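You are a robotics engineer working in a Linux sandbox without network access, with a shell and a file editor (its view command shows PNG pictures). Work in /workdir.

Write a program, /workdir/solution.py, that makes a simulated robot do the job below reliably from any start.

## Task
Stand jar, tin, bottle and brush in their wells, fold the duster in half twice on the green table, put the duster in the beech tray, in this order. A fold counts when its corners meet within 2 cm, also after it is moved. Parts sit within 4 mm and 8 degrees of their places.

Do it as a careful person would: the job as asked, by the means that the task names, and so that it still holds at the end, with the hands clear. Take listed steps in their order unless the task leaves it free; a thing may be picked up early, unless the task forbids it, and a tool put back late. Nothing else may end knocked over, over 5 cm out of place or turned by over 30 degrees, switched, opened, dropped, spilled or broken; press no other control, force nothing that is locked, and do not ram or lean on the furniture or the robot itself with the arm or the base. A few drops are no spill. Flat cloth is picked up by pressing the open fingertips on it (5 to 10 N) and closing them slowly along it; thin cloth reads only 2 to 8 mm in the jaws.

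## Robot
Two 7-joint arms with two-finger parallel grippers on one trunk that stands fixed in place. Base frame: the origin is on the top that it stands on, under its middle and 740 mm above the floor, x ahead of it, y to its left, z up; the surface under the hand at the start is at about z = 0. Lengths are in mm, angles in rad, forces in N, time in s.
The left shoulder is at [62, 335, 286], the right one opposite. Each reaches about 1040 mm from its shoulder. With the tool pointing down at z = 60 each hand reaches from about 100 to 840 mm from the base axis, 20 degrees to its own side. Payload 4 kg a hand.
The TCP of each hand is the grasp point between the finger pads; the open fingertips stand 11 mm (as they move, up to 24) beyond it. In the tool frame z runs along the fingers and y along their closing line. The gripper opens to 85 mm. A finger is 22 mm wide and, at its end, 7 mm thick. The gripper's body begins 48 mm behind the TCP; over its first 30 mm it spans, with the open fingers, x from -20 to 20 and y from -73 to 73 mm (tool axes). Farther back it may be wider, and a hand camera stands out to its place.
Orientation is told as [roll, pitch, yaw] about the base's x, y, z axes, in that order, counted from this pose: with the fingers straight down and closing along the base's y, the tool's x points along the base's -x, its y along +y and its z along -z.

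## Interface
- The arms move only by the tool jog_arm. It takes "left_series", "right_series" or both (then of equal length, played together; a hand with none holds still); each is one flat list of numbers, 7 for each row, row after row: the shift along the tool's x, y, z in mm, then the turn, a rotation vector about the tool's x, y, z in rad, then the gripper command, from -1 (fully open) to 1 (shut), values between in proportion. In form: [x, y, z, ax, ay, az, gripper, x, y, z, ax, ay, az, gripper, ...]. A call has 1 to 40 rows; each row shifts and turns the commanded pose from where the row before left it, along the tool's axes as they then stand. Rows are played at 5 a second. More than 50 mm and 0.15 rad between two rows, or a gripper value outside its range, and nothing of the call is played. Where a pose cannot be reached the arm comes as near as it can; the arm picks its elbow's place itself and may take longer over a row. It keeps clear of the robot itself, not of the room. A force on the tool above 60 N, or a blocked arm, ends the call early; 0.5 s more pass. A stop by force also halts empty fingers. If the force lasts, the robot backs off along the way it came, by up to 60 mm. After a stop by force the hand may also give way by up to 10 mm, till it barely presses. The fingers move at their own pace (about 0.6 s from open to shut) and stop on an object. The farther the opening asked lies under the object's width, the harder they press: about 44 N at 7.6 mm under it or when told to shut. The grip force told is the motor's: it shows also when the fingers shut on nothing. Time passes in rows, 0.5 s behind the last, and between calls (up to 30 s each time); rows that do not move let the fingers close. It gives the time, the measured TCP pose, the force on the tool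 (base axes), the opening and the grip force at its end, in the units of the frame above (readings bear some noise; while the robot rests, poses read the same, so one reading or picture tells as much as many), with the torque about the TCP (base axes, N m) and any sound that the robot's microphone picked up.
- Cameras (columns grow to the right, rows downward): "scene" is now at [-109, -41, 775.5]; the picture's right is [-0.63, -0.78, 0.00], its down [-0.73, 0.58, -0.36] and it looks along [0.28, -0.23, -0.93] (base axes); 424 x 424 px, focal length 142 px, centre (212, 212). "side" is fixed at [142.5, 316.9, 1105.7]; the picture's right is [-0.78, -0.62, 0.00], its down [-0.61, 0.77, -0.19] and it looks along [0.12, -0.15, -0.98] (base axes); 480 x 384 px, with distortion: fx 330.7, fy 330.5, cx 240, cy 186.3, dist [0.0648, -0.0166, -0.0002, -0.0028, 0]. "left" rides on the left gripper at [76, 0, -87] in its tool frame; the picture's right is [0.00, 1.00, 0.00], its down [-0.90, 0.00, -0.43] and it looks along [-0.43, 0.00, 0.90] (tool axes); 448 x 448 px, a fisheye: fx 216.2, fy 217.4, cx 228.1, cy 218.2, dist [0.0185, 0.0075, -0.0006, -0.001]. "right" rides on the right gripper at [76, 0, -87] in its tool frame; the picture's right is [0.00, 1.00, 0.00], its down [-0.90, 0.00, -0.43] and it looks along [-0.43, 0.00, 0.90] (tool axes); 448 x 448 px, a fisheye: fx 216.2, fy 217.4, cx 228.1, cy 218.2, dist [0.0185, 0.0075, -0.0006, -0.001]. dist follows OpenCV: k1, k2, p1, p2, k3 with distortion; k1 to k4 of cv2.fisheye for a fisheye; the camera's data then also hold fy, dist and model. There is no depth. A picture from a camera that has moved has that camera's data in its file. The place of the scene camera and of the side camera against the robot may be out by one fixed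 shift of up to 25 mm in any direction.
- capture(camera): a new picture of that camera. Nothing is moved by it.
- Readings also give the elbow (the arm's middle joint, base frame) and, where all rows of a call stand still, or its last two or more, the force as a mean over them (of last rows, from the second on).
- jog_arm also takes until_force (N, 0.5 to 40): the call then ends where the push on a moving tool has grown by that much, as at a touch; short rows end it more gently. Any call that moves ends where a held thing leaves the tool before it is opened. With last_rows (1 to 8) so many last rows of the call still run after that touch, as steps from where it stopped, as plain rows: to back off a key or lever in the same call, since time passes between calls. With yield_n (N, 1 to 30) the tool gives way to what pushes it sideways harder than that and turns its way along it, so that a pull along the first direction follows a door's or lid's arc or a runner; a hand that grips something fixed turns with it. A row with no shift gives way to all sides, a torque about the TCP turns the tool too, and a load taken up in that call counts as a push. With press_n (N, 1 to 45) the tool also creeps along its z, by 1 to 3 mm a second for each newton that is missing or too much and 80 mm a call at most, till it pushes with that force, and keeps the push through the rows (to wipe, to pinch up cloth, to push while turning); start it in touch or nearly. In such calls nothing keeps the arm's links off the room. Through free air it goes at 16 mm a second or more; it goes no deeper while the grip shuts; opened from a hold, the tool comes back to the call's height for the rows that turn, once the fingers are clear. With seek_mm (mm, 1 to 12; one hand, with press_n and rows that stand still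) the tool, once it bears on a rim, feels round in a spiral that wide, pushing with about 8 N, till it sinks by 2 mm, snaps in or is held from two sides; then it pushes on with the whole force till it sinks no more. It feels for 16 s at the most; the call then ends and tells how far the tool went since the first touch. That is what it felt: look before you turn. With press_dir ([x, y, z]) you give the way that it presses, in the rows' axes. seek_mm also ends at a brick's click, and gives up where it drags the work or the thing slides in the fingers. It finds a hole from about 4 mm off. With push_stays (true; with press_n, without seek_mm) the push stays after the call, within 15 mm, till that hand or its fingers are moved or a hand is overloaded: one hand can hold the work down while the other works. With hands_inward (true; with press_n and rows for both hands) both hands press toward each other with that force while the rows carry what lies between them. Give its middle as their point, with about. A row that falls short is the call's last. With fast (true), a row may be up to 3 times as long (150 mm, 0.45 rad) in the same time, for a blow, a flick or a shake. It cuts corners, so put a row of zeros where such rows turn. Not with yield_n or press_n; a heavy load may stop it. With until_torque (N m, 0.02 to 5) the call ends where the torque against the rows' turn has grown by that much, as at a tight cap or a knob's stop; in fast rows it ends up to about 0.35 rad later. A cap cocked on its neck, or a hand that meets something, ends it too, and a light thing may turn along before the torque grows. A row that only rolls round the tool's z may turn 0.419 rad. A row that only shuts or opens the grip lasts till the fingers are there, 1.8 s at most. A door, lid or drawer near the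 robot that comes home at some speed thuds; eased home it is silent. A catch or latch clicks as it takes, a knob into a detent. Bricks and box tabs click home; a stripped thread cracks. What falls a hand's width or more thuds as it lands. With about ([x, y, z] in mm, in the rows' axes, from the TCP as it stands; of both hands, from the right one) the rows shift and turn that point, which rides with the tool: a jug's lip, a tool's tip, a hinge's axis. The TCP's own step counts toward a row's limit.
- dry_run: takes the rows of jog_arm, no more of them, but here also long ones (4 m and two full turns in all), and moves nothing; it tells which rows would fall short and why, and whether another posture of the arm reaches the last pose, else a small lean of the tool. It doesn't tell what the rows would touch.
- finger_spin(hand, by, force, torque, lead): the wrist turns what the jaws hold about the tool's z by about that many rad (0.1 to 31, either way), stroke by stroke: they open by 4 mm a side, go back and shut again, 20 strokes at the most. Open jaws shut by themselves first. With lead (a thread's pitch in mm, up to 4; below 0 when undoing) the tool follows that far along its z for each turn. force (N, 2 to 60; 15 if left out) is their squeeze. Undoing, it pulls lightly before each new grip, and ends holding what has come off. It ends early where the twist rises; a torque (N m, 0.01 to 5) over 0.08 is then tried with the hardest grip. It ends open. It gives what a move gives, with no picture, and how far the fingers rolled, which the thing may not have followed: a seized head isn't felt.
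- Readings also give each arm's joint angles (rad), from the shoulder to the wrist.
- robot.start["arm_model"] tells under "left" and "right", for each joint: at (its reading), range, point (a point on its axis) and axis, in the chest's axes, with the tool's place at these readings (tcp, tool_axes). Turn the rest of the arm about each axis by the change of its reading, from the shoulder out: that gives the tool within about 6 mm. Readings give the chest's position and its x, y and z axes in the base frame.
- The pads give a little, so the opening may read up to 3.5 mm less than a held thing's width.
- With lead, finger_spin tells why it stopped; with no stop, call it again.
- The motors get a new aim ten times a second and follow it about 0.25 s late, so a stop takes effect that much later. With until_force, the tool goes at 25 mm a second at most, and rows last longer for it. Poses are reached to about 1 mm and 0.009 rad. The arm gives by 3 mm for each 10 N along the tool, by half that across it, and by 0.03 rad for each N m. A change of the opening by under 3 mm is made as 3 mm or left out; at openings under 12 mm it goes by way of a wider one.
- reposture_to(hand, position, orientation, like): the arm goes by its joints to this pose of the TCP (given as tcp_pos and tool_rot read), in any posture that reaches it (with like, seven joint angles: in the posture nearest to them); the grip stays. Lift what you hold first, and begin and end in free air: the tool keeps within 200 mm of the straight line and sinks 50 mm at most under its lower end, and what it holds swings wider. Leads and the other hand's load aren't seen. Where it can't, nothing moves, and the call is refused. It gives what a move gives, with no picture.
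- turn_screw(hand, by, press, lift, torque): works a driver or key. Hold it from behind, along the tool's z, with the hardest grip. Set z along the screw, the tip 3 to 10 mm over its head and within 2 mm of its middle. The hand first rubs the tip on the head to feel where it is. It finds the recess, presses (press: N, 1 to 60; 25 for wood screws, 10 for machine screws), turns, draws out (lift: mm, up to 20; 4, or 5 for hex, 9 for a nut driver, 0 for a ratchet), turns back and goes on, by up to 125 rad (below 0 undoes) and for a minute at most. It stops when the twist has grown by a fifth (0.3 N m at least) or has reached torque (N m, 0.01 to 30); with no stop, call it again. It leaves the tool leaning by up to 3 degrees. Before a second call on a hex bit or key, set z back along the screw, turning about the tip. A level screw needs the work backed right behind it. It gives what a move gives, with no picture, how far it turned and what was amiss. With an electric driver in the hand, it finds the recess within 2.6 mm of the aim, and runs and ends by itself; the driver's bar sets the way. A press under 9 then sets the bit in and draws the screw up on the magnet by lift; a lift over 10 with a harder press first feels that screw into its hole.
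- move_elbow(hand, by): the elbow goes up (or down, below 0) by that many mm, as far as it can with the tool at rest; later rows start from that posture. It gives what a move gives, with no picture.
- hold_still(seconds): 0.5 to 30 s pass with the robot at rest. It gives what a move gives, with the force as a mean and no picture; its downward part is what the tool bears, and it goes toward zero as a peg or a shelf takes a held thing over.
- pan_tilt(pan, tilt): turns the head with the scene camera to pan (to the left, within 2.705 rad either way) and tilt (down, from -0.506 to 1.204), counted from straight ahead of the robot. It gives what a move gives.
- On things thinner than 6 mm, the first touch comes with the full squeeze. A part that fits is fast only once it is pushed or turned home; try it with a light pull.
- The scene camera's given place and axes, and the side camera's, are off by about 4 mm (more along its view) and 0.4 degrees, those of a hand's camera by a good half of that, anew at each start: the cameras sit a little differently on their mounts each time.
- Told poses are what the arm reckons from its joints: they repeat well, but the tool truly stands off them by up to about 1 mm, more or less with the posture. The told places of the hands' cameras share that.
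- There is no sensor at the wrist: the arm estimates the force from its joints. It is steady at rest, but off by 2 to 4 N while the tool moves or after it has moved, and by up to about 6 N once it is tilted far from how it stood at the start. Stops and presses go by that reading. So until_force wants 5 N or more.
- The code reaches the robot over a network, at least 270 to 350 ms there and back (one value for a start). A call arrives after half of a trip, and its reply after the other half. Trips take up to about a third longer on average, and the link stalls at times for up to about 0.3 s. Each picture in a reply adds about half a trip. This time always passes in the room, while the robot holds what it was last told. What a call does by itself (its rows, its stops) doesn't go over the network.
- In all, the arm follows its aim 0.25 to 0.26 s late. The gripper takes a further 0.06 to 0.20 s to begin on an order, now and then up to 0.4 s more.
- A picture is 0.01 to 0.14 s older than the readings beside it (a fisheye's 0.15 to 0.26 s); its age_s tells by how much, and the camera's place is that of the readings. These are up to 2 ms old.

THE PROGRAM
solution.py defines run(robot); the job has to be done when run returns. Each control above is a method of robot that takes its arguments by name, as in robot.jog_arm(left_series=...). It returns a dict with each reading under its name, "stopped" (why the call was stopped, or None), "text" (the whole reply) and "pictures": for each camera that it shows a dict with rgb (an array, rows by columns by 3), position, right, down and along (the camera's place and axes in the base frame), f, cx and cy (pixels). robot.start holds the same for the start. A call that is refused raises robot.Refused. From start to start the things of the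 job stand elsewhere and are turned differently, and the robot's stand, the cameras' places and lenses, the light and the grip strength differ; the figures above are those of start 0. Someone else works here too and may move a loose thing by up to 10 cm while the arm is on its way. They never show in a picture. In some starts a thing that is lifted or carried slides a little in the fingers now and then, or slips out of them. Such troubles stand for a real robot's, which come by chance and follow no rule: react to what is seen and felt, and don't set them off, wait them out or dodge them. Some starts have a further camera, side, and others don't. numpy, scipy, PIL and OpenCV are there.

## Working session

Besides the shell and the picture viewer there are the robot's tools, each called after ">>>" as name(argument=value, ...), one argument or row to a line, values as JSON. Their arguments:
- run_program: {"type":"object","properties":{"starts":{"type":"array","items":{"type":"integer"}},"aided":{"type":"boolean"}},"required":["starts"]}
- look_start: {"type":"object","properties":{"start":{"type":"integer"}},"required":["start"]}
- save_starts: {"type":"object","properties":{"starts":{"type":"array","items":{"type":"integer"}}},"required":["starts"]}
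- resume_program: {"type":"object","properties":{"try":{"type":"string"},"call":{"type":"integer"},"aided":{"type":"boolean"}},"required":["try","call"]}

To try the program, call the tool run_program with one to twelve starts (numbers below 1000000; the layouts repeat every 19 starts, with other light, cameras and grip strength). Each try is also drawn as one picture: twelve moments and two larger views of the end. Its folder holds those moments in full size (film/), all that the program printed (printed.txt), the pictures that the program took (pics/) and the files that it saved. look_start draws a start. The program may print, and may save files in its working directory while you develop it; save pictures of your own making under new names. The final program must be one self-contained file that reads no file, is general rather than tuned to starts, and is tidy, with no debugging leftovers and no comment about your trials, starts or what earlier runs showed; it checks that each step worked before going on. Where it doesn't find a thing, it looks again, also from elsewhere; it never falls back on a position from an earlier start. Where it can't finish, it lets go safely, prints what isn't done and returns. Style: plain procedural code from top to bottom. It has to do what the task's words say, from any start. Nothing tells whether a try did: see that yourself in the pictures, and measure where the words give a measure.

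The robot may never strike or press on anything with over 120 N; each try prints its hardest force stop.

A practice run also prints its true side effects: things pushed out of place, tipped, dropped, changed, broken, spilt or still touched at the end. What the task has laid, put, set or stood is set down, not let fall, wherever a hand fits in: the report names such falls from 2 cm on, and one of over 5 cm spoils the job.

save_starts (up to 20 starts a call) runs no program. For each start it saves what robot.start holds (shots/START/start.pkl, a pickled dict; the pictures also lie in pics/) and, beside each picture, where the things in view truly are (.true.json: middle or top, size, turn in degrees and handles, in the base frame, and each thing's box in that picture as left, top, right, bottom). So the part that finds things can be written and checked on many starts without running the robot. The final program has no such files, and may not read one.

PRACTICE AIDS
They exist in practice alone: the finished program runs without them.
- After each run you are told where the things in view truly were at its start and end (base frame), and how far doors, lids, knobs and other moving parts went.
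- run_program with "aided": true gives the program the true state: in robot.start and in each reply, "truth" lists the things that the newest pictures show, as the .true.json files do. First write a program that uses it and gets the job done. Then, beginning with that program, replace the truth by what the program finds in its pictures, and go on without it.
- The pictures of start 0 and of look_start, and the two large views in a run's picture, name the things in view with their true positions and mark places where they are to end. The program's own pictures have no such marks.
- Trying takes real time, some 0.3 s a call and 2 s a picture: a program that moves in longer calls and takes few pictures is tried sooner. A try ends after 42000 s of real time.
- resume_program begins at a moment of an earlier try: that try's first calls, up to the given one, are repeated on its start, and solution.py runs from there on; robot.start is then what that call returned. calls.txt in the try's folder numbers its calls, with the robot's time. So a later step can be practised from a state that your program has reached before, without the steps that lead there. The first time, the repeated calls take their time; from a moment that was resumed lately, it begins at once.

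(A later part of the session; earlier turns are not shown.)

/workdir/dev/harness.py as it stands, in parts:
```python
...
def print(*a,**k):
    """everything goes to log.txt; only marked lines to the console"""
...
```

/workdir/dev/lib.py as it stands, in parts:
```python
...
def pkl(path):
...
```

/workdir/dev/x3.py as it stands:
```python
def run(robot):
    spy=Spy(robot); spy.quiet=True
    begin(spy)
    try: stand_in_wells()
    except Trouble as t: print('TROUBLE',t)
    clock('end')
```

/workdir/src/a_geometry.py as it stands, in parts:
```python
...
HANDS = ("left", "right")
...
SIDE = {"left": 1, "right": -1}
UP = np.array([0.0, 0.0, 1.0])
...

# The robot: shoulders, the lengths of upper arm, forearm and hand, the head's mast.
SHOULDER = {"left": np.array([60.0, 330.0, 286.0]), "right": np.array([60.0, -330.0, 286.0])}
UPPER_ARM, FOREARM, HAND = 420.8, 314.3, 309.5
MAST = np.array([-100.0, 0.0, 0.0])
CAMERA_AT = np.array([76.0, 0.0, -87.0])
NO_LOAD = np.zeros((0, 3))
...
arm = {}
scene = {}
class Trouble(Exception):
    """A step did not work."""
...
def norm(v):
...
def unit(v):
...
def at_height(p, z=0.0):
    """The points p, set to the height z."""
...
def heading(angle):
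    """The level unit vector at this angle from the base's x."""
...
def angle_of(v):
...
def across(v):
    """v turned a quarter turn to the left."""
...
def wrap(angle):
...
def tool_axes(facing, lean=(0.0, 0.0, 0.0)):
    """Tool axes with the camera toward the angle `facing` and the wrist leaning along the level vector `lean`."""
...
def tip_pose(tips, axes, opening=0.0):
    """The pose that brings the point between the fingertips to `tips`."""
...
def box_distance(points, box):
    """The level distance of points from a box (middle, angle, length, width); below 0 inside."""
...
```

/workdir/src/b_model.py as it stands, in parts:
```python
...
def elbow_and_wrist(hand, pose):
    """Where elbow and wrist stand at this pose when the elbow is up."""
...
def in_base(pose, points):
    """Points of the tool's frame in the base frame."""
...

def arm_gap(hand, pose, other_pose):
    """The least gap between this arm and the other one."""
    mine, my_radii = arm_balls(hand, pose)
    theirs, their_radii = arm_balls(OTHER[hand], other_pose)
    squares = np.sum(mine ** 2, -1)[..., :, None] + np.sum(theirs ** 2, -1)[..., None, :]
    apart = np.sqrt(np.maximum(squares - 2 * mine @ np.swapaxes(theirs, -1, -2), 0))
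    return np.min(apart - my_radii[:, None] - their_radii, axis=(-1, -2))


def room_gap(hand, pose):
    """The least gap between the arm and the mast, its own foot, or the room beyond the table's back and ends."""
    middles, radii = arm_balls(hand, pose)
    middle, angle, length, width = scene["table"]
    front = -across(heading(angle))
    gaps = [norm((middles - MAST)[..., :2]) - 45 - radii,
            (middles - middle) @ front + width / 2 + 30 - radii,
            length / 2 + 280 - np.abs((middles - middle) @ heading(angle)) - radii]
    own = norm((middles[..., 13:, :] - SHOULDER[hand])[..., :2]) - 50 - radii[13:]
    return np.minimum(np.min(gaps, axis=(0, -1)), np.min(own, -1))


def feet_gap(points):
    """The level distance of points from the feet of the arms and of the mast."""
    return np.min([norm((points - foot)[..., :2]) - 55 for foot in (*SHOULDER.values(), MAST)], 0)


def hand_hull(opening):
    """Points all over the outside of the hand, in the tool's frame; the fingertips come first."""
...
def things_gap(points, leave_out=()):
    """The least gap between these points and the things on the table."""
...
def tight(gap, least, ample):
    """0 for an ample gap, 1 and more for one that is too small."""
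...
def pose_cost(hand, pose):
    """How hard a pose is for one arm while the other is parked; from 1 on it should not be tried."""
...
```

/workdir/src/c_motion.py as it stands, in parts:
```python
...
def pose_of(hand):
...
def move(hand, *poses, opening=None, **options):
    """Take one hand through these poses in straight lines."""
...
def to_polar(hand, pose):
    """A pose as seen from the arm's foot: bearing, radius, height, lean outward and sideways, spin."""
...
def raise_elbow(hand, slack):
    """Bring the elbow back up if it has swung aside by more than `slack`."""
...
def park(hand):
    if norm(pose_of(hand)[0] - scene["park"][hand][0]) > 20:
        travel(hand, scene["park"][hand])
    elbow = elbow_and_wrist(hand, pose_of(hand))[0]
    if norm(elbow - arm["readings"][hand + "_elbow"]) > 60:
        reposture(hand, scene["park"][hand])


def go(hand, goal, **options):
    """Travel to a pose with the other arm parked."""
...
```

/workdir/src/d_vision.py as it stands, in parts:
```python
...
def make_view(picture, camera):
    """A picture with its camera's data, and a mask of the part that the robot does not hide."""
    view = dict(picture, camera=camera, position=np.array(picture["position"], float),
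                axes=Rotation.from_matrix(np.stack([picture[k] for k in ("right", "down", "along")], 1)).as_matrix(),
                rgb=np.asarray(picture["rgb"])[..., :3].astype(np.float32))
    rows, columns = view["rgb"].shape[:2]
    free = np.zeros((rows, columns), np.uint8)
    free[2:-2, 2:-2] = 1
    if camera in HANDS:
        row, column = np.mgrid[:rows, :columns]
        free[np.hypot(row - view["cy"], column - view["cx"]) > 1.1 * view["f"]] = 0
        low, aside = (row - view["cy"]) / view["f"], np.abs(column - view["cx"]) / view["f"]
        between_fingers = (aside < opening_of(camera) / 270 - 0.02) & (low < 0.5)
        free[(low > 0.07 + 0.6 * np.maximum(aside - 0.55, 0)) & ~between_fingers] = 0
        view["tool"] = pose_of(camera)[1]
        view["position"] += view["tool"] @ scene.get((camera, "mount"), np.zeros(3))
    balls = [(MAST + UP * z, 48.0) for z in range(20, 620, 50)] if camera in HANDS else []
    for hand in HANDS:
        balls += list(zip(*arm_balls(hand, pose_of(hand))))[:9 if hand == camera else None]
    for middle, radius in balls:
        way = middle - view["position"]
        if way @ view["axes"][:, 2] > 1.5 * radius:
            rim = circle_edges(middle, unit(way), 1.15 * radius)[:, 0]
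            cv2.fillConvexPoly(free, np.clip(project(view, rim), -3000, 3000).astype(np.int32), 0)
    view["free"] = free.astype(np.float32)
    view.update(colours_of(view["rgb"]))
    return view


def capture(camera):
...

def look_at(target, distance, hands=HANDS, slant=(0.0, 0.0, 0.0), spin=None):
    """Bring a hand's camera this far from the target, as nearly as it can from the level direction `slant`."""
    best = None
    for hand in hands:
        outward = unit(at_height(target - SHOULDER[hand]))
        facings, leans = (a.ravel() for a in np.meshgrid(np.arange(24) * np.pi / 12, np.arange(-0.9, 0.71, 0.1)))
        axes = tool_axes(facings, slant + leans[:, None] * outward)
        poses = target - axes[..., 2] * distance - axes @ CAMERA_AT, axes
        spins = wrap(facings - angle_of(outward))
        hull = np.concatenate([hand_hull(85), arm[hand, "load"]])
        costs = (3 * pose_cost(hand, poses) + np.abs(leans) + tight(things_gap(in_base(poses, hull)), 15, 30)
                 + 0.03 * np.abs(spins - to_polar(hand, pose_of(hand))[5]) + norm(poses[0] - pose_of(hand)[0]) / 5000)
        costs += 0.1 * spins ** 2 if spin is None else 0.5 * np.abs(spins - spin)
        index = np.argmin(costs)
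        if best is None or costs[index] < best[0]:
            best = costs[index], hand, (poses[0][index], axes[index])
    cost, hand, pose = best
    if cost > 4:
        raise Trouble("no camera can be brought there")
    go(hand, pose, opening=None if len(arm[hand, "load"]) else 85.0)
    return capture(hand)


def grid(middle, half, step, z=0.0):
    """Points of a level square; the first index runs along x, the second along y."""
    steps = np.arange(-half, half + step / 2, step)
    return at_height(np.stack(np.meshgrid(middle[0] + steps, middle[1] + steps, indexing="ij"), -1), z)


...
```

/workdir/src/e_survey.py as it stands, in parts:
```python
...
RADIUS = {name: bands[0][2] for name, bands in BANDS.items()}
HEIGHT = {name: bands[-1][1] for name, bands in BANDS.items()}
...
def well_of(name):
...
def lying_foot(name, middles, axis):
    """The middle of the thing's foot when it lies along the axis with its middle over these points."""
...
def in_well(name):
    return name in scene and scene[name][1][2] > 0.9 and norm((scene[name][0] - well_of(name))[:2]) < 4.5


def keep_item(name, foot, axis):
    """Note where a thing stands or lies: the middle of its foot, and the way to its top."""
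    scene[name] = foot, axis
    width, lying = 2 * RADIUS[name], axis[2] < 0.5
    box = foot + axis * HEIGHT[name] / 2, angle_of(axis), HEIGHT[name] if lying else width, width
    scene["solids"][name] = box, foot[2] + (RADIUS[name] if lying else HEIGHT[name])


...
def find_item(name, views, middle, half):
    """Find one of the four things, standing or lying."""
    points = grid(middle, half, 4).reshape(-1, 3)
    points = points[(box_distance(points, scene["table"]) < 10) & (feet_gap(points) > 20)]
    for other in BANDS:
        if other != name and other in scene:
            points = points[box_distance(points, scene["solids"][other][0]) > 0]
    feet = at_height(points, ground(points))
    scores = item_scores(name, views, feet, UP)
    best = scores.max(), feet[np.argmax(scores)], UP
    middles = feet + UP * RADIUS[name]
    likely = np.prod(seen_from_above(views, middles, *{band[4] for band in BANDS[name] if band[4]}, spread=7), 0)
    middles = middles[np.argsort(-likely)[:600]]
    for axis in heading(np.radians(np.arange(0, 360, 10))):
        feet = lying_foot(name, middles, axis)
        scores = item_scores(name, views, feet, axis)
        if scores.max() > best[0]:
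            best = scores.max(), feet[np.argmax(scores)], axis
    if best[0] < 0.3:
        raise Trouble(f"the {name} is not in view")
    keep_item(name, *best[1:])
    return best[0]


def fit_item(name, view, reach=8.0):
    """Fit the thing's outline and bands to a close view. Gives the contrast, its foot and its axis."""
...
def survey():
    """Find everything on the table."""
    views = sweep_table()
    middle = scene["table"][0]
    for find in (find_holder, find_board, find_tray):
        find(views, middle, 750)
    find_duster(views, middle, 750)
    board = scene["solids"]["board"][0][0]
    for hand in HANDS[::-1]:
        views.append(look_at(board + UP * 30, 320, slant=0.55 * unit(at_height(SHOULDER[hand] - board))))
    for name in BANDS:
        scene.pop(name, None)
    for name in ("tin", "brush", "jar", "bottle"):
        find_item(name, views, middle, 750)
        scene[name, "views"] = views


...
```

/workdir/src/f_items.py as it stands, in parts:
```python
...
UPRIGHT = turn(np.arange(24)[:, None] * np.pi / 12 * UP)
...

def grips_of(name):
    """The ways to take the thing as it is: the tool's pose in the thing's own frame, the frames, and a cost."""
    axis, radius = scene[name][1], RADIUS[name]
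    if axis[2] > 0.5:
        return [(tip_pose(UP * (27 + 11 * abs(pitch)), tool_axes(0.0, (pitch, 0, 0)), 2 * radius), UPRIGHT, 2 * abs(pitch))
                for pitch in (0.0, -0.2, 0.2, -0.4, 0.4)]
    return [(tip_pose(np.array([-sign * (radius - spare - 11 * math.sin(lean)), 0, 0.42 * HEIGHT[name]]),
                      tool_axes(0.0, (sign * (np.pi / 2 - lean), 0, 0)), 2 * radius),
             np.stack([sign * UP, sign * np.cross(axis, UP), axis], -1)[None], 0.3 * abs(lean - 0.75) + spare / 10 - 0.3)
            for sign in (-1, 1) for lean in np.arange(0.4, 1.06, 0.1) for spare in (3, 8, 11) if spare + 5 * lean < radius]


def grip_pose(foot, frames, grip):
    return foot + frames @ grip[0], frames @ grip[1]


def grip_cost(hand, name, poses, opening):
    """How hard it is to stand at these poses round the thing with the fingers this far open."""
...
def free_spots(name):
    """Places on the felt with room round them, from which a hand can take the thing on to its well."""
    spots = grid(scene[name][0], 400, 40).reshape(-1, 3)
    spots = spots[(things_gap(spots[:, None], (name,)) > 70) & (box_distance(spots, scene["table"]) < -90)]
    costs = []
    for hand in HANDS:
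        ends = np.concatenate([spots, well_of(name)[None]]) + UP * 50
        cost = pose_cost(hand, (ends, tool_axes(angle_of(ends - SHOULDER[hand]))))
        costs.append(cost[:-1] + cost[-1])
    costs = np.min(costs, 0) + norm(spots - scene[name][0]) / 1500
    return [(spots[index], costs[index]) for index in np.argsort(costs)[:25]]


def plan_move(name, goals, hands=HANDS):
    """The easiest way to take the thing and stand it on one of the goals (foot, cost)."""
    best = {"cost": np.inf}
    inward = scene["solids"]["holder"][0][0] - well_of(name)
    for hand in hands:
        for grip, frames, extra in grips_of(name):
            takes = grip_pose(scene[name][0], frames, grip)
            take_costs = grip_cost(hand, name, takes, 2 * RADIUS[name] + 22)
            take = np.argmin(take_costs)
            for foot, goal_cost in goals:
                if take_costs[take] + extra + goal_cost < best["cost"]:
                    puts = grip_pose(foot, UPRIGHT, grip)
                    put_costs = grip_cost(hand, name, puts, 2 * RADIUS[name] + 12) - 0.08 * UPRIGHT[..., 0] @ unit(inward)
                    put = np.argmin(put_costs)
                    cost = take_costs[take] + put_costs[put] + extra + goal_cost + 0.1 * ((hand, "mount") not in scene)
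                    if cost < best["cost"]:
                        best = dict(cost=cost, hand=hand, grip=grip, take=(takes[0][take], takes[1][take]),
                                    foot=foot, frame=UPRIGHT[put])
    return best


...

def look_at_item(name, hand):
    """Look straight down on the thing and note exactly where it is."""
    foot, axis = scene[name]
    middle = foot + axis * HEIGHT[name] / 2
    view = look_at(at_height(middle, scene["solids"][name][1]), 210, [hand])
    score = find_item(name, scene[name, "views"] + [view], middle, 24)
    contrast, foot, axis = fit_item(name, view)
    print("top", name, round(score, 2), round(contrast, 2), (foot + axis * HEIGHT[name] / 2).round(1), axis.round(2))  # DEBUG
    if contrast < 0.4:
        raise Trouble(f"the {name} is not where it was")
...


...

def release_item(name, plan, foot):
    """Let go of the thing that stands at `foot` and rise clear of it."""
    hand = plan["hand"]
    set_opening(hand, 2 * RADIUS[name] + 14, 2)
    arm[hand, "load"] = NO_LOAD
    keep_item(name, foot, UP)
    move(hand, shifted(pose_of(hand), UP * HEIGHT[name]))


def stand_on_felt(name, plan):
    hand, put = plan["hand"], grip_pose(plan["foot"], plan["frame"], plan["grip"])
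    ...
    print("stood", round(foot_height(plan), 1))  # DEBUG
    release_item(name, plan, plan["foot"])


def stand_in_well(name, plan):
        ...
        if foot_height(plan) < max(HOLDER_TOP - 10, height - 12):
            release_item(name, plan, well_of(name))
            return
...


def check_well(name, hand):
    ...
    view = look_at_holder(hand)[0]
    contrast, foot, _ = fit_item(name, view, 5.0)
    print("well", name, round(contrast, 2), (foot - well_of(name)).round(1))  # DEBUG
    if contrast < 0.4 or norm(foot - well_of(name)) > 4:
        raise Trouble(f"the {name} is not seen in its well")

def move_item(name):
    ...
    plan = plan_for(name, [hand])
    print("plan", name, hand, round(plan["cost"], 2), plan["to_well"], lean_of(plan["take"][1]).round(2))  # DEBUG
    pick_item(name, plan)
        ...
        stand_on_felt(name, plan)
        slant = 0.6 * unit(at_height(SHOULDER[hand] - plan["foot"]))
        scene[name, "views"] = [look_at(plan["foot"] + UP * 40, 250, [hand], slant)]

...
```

View /workdir/out/t.png

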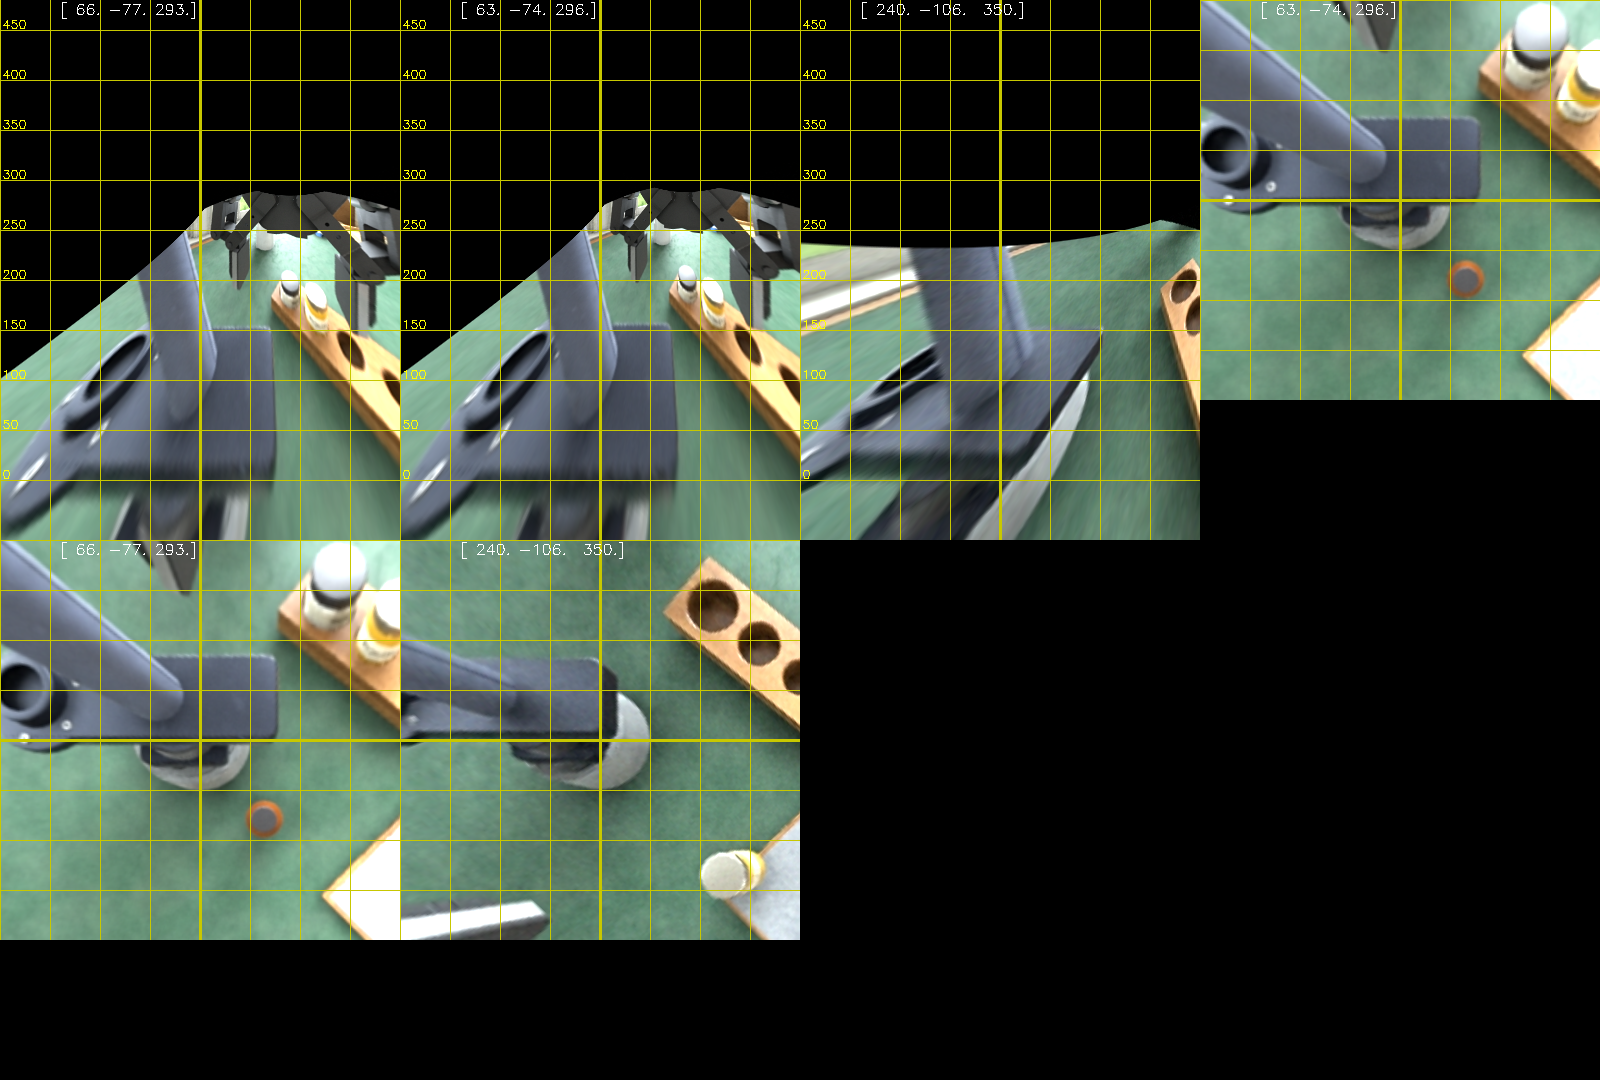

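```bash
cd /workdir && python3 - <<'E'
s=open('src/a_geometry.py').read()
s=s.replace("# The robot: shoulders, the lengths of upper arm, forearm and hand, the head's mast.","# The robot: shoulders, the lengths of upper arm, forearm and hand, and balls (x, y, z, radius) that cover the head's mast.")
s=s.replace("MAST = np.array([-100.0, 0.0, 0.0])","""MAST = np.array([[0, 0, 20, 54], [45, 0, 90, 42], [0, 0, 80, 48], [-55, 0, 90, 42], [-110, 0, 100, 48], [-100, 0, 750, 80]]
                + [[8 - 0.19 * z, 0, z, 32] for z in range(140, 700, 40)])""")
open('src/a_geometry.py','w').write(s)
s=open('src/b_model.py').read()
s=s.replace("gaps = [norm((middles - MAST)[..., :2]) - 45 - radii,","gaps = [np.min(distances(middles, MAST[:, :3]) - MAST[:, 3], -1) - radii,")
s=s.replace('''    squares = np.sum(mine ** 2, -1)[..., :, None] + np.sum(theirs ** 2, -1)[..., None, :]
    apart = np.sqrt(np.maximum(squares - 2 * mine @ np.swapaxes(theirs, -1, -2), 0))
    return np.min(apart - my_radii[:, None] - their_radii, axis=(-1, -2))''','''    return np.min(distances(mine, theirs) - my_radii[:, None] - their_radii, axis=(-1, -2))''')
s=s.replace('''def arm_gap(''','''def distances(these, those):
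    """The distance of each of these points from each of those."""
    squares = np.sum(these ** 2, -1)[..., :, None] + np.sum(those ** 2, -1)[..., None, :]
    return np.sqrt(np.maximum(squares - 2 * these @ np.swapaxes(those, -1, -2), 0))


def arm_gap(''')
s=s.replace("for foot in (*SHOULDER.values(), MAST)]","for foot in (*SHOULDER.values(), MAST[0, :3], MAST[3, :3])]")
open('src/b_model.py','w').write(s)
s=open('src/d_vision.py').read()
s=s.replace("balls = [(MAST + UP * z, 48.0) for z in range(20, 620, 50)] if camera in HANDS else []","balls = [(ball[:3], ball[3]) for ball in MAST if camera in HANDS]")
old=s[s.index("def look_at("):s.index("def grid(")]
new='''def look_at(target, distance, hands=HANDS, slant=0.0, side=None, spin=None):
    """Take a picture with a hand's camera this far from the target.

    As nearly as the arm can, it looks down at this slant, from this side, with the hand spun this far.
    """
    facings, leans, sides = (a.ravel() for a in np.meshgrid(np.arange(20) * np.pi / 10, [0.0, 0.1, 0.2, 0.35, 0.55, 0.75],
                                                            np.arange(12) * np.pi / 6))
    best = None
    for hand in hands:
        bearing = angle_of(target - SHOULDER[hand])
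        axes = tool_axes(bearing + facings, leans[:, None] * heading(bearing + sides))
        poses = target - axes[..., 2] * distance - axes @ CAMERA_AT, axes
        hull, spins = np.concatenate([hand_hull(85), arm[hand, "load"]]), wrap(facings)
        costs = (3 * pose_cost(hand, poses) + np.abs(leans - slant) + tight(things_gap(in_base(poses, hull)), 15, 30)
                 + 0.03 * np.abs(spins - to_polar(hand, pose_of(hand))[5]) + norm(poses[0] - pose_of(hand)[0]) / 5000
                 + (0.1 * spins ** 2 if spin is None else 0.5 * np.abs(spins - spin))
                 + (0 if side is None else 0.2 * np.abs(wrap(bearing + sides - side))))
        index = np.argmin(costs)
        if best is None or costs[index] < best[0]:
            best = costs[index], hand, (poses[0][index], axes[index])
    cost, hand, pose = best
    if cost > 4:
        raise Trouble("no camera can be brought there")
    go(hand, pose, opening=None if len(arm[hand, "load"]) else 85.0)
    return capture(hand)


'''
s=s.replace(old,new)
open('src/d_vision.py','w').write(s)
s=open('src/e_survey.py').read()
s=s.replace("slant=0.55 * unit(at_height(SHOULDER[hand] - board))))","slant=0.55, side=angle_of(SHOULDER[hand] - board)))")
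s=s.replace("(feet_gap(points) > 20)","(feet_gap(points) > 15)")
open('src/e_survey.py','w').write(s)
s=open('src/c_motion.py').read()
old=s[s.index("    elbow = elbow_and_wrist(hand, pose_of(hand))[0]\n    if norm(elbow"):s.index("def go(")]
s=s.replace(old,"        raise_elbow(hand, 70)\n\n\n")
open('src/c_motion.py','w').write(s)

s=open('src/f_items.py').read()
old=s[s.index("def grips_of"):s.index("def grip_pose")]
new='''def lying_frames(axes, sign):
    """The frames of a lying thing: x up or down, z toward its top."""
    return np.stack([sign * UP + 0 * axes, sign * np.cross(axes, UP), axes], -1)


def grips_of(name, leans):
    """Ways to take the thing as it is: the tool's pose in the thing's own frame, the frames it may count in, a cost."""
    axis, radius = scene[name][1], RADIUS[name]
    if axis[2] > 0.5:
        return [(tip_pose(UP * (27 + 11 * abs(pitch)), tool_axes(0.0, (pitch, 0, 0)), 2 * radius), UPRIGHT, 2 * abs(pitch))
                for pitch in (0.0, -0.2, 0.2, -0.4, 0.4)]
    return [(tip_pose(np.array([-sign * (radius - spare - 11 * math.sin(abs(lean))), 0, 0.43 * HEIGHT[name]]),
                      tool_axes(0.0, (sign * (np.pi / 2 - lean), 0, 0)), 2 * radius),
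             lying_frames(axis[None], sign), 0.3 * abs(lean - np.mean(leans)) + (spare - 3) / 10)
            for sign in (-1, 1) for lean in leans for spare in (3, 8, 11) if spare + 5 * abs(lean) < radius]


'''
s=s.replace(old,new)
old=s[s.index("def plan_move"):s.index("def look_at_item")]
new='''def plan_move(name, hands, goals, lying=False):
    """The easiest way to take the thing and stand or lay it on one of the goals (place, cost)."""
    best = {"cost": np.inf}
    for hand in hands:
        for grip, frames, extra in grips_of(name, np.arange(-0.4, 0.41, 0.2) if lying else np.arange(0.4, 1.11, 0.1)):
            takes = grip_pose(scene[name][0], frames, grip)
            take_costs = grip_cost(hand, name, takes, 2 * RADIUS[name] + 22) + extra + 0.1 * ((hand, "mount") not in scene)
            take = np.argmin(take_costs)
            for place, place_cost in goals:
                if take_costs[take] + place_cost >= best["cost"]:
                    break
                foot, ends = place, UPRIGHT
                if lying:
                    axis = across(unit(at_height(place - SHOULDER[hand]))) * SIDE[hand]
                    foot, ends = lying_foot(name, place, axis), lying_frames(axis[None], frames[0, 2, 0])
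                put_costs = grip_cost(hand, name, grip_pose(foot, ends, grip), 2 * RADIUS[name] + 14)
                if take_costs[take] + place_cost + put_costs.min() < best["cost"]:
                    best = dict(cost=take_costs[take] + place_cost + put_costs.min(), hand=hand, grip=grip, foot=foot,
                                take=(takes[0][take], takes[1][take]), frame=ends[np.argmin(put_costs)])
    return best


def plan_for(name, hands=HANDS):
    """Into the well if that can be done; else upright onto the felt; else laid so that it can be set upright next."""
    standing = scene[name][1][2] > 0.5
    plans = [dict(plan_move(name, hands, [(well_of(name), 0.0)]), to_well=True)] if standing else []
    if not standing or plans[0]["cost"] > 1:
        plans.append(plan_move(name, hands, [(spot, cost + standing) for spot, cost in free_spots(name)]))
    if not standing and plans[0]["cost"] > 1.2:
        plans.append(plan_move(name, hands, [(spot, cost + 1) for spot, cost in free_spots(name)], lying=True))
    plan = min(plans, key=lambda option: option["cost"])
    if plan["cost"] > 4:
        raise Trouble(f"no hand can get at the {name}")
    return plan


'''
s=s.replace(old,new)
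s=s.replace('plan["to_well"]','plan.get("to_well")')
s=s.replace('''def release_item(name, plan, foot):
    """Let go of the thing that stands at `foot` and rise clear of it."""
    hand = plan["hand"]
''','''def release_item(name, hand, foot, axis):
    """Let go of the thing and rise clear of it."""
''').replace("    keep_item(name, foot, UP)\n    move(hand","    keep_item(name, foot, axis)\n    move(hand")
s=s.replace('release_item(name, plan, plan["foot"])','release_item(name, hand, plan["foot"], plan["frame"][:, 2])').replace("release_item(name, plan, well_of(name))","release_item(name, hand, well_of(name), UP)")
s=s.replace("stand_on_felt","set_on_felt")
s=s.replace('''        slant = 0.6 * unit(at_height(SHOULDER[hand] - plan["foot"]))
        scene[name, "views"] = [look_at(plan["foot"] + UP * 40, 250, [hand], slant)]''','''        scene[name, "views"] = [look_at(scene["solids"][name][0][0], 280, [hand], slant=0.55)]''')
s=s.replace("fit_item(name, view, 5.0)","fit_item(name, view)").replace("norm(foot - well_of(name)) > 4:","norm(foot - well_of(name)) > 6.5:")
s=s.replace("(box_distance(spots, scene[\"table\"]) < -90)]","(box_distance(spots, scene[\"table\"]) < -90) & (feet_gap(spots) > 110)]")
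s=s.replace("things_gap(spots[:, None], (name,)) > 70","things_gap(spots[:, None], (name,)) > 80")
open('src/f_items.py','w').write(s)
s=open('src/e_survey.py').read()
s=s.replace("[:2]) < 4.5","[:2]) < 7")
open('src/e_survey.py','w').write(s)
E
sh dev/build.sh "dev/harness.py dev/x3.py"; python3 -m py_compile solution.py; cat > /tmp/a.py <<'E'
exec(open('/workdir/dev/lib.py').read())
pkl('runs/026_start35/v013.pkl'); arm['left','load']=arm['right','load']=NO_LOAD
t=time.time(); p=plan_for('tin'); print(p,time.time()-t)
keep_item('tin',p['foot'],p['frame'][:,2]); p=plan_for('tin'); print(p['cost'],p['hand'],p['foot'],p['frame'][:,2],time.time()-t)
E
python3 /tmp/a.py
```

```text
{'cost': np.float64(1.3527873921544638), 'hand': 'left', 'grip': (array([ 5.95928623,  0.        , 29.67      ]), array([[ 2.22044605e-16,  0.00000000e+00, -1.00000000e+00],
       [ 0.00000000e+00, -1.00000000e+00,  0.00000000e+00],
       [-1.00000000e+00,  0.00000000e+00, -2.22044605e-16]])), 'foot': array([471.62429613,  21.25125827,  19.        ]), 'take': (array([ 227.69999466, -208.89533585,   24.95928623]), array([[ 7.66044443e-01,  6.42787610e-01,  1.70096036e-16],
       [ 6.42787610e-01, -7.66044443e-01,  1.42727521e-16],
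       [ 2.22044605e-16,  0.00000000e+00, -1.00000000e+00]])), 'frame': array([[ 0.        ,  0.83840331,  0.54505035],
       [ 0.        , -0.54505035,  0.83840331],
       [ 1.        ,  0.        , -0.        ]])} 0.19129085540771484
0.09942237681147507 left [471.62429613  61.25125827   0.        ] [0. 0. 1.] 0.2985050678253174
```

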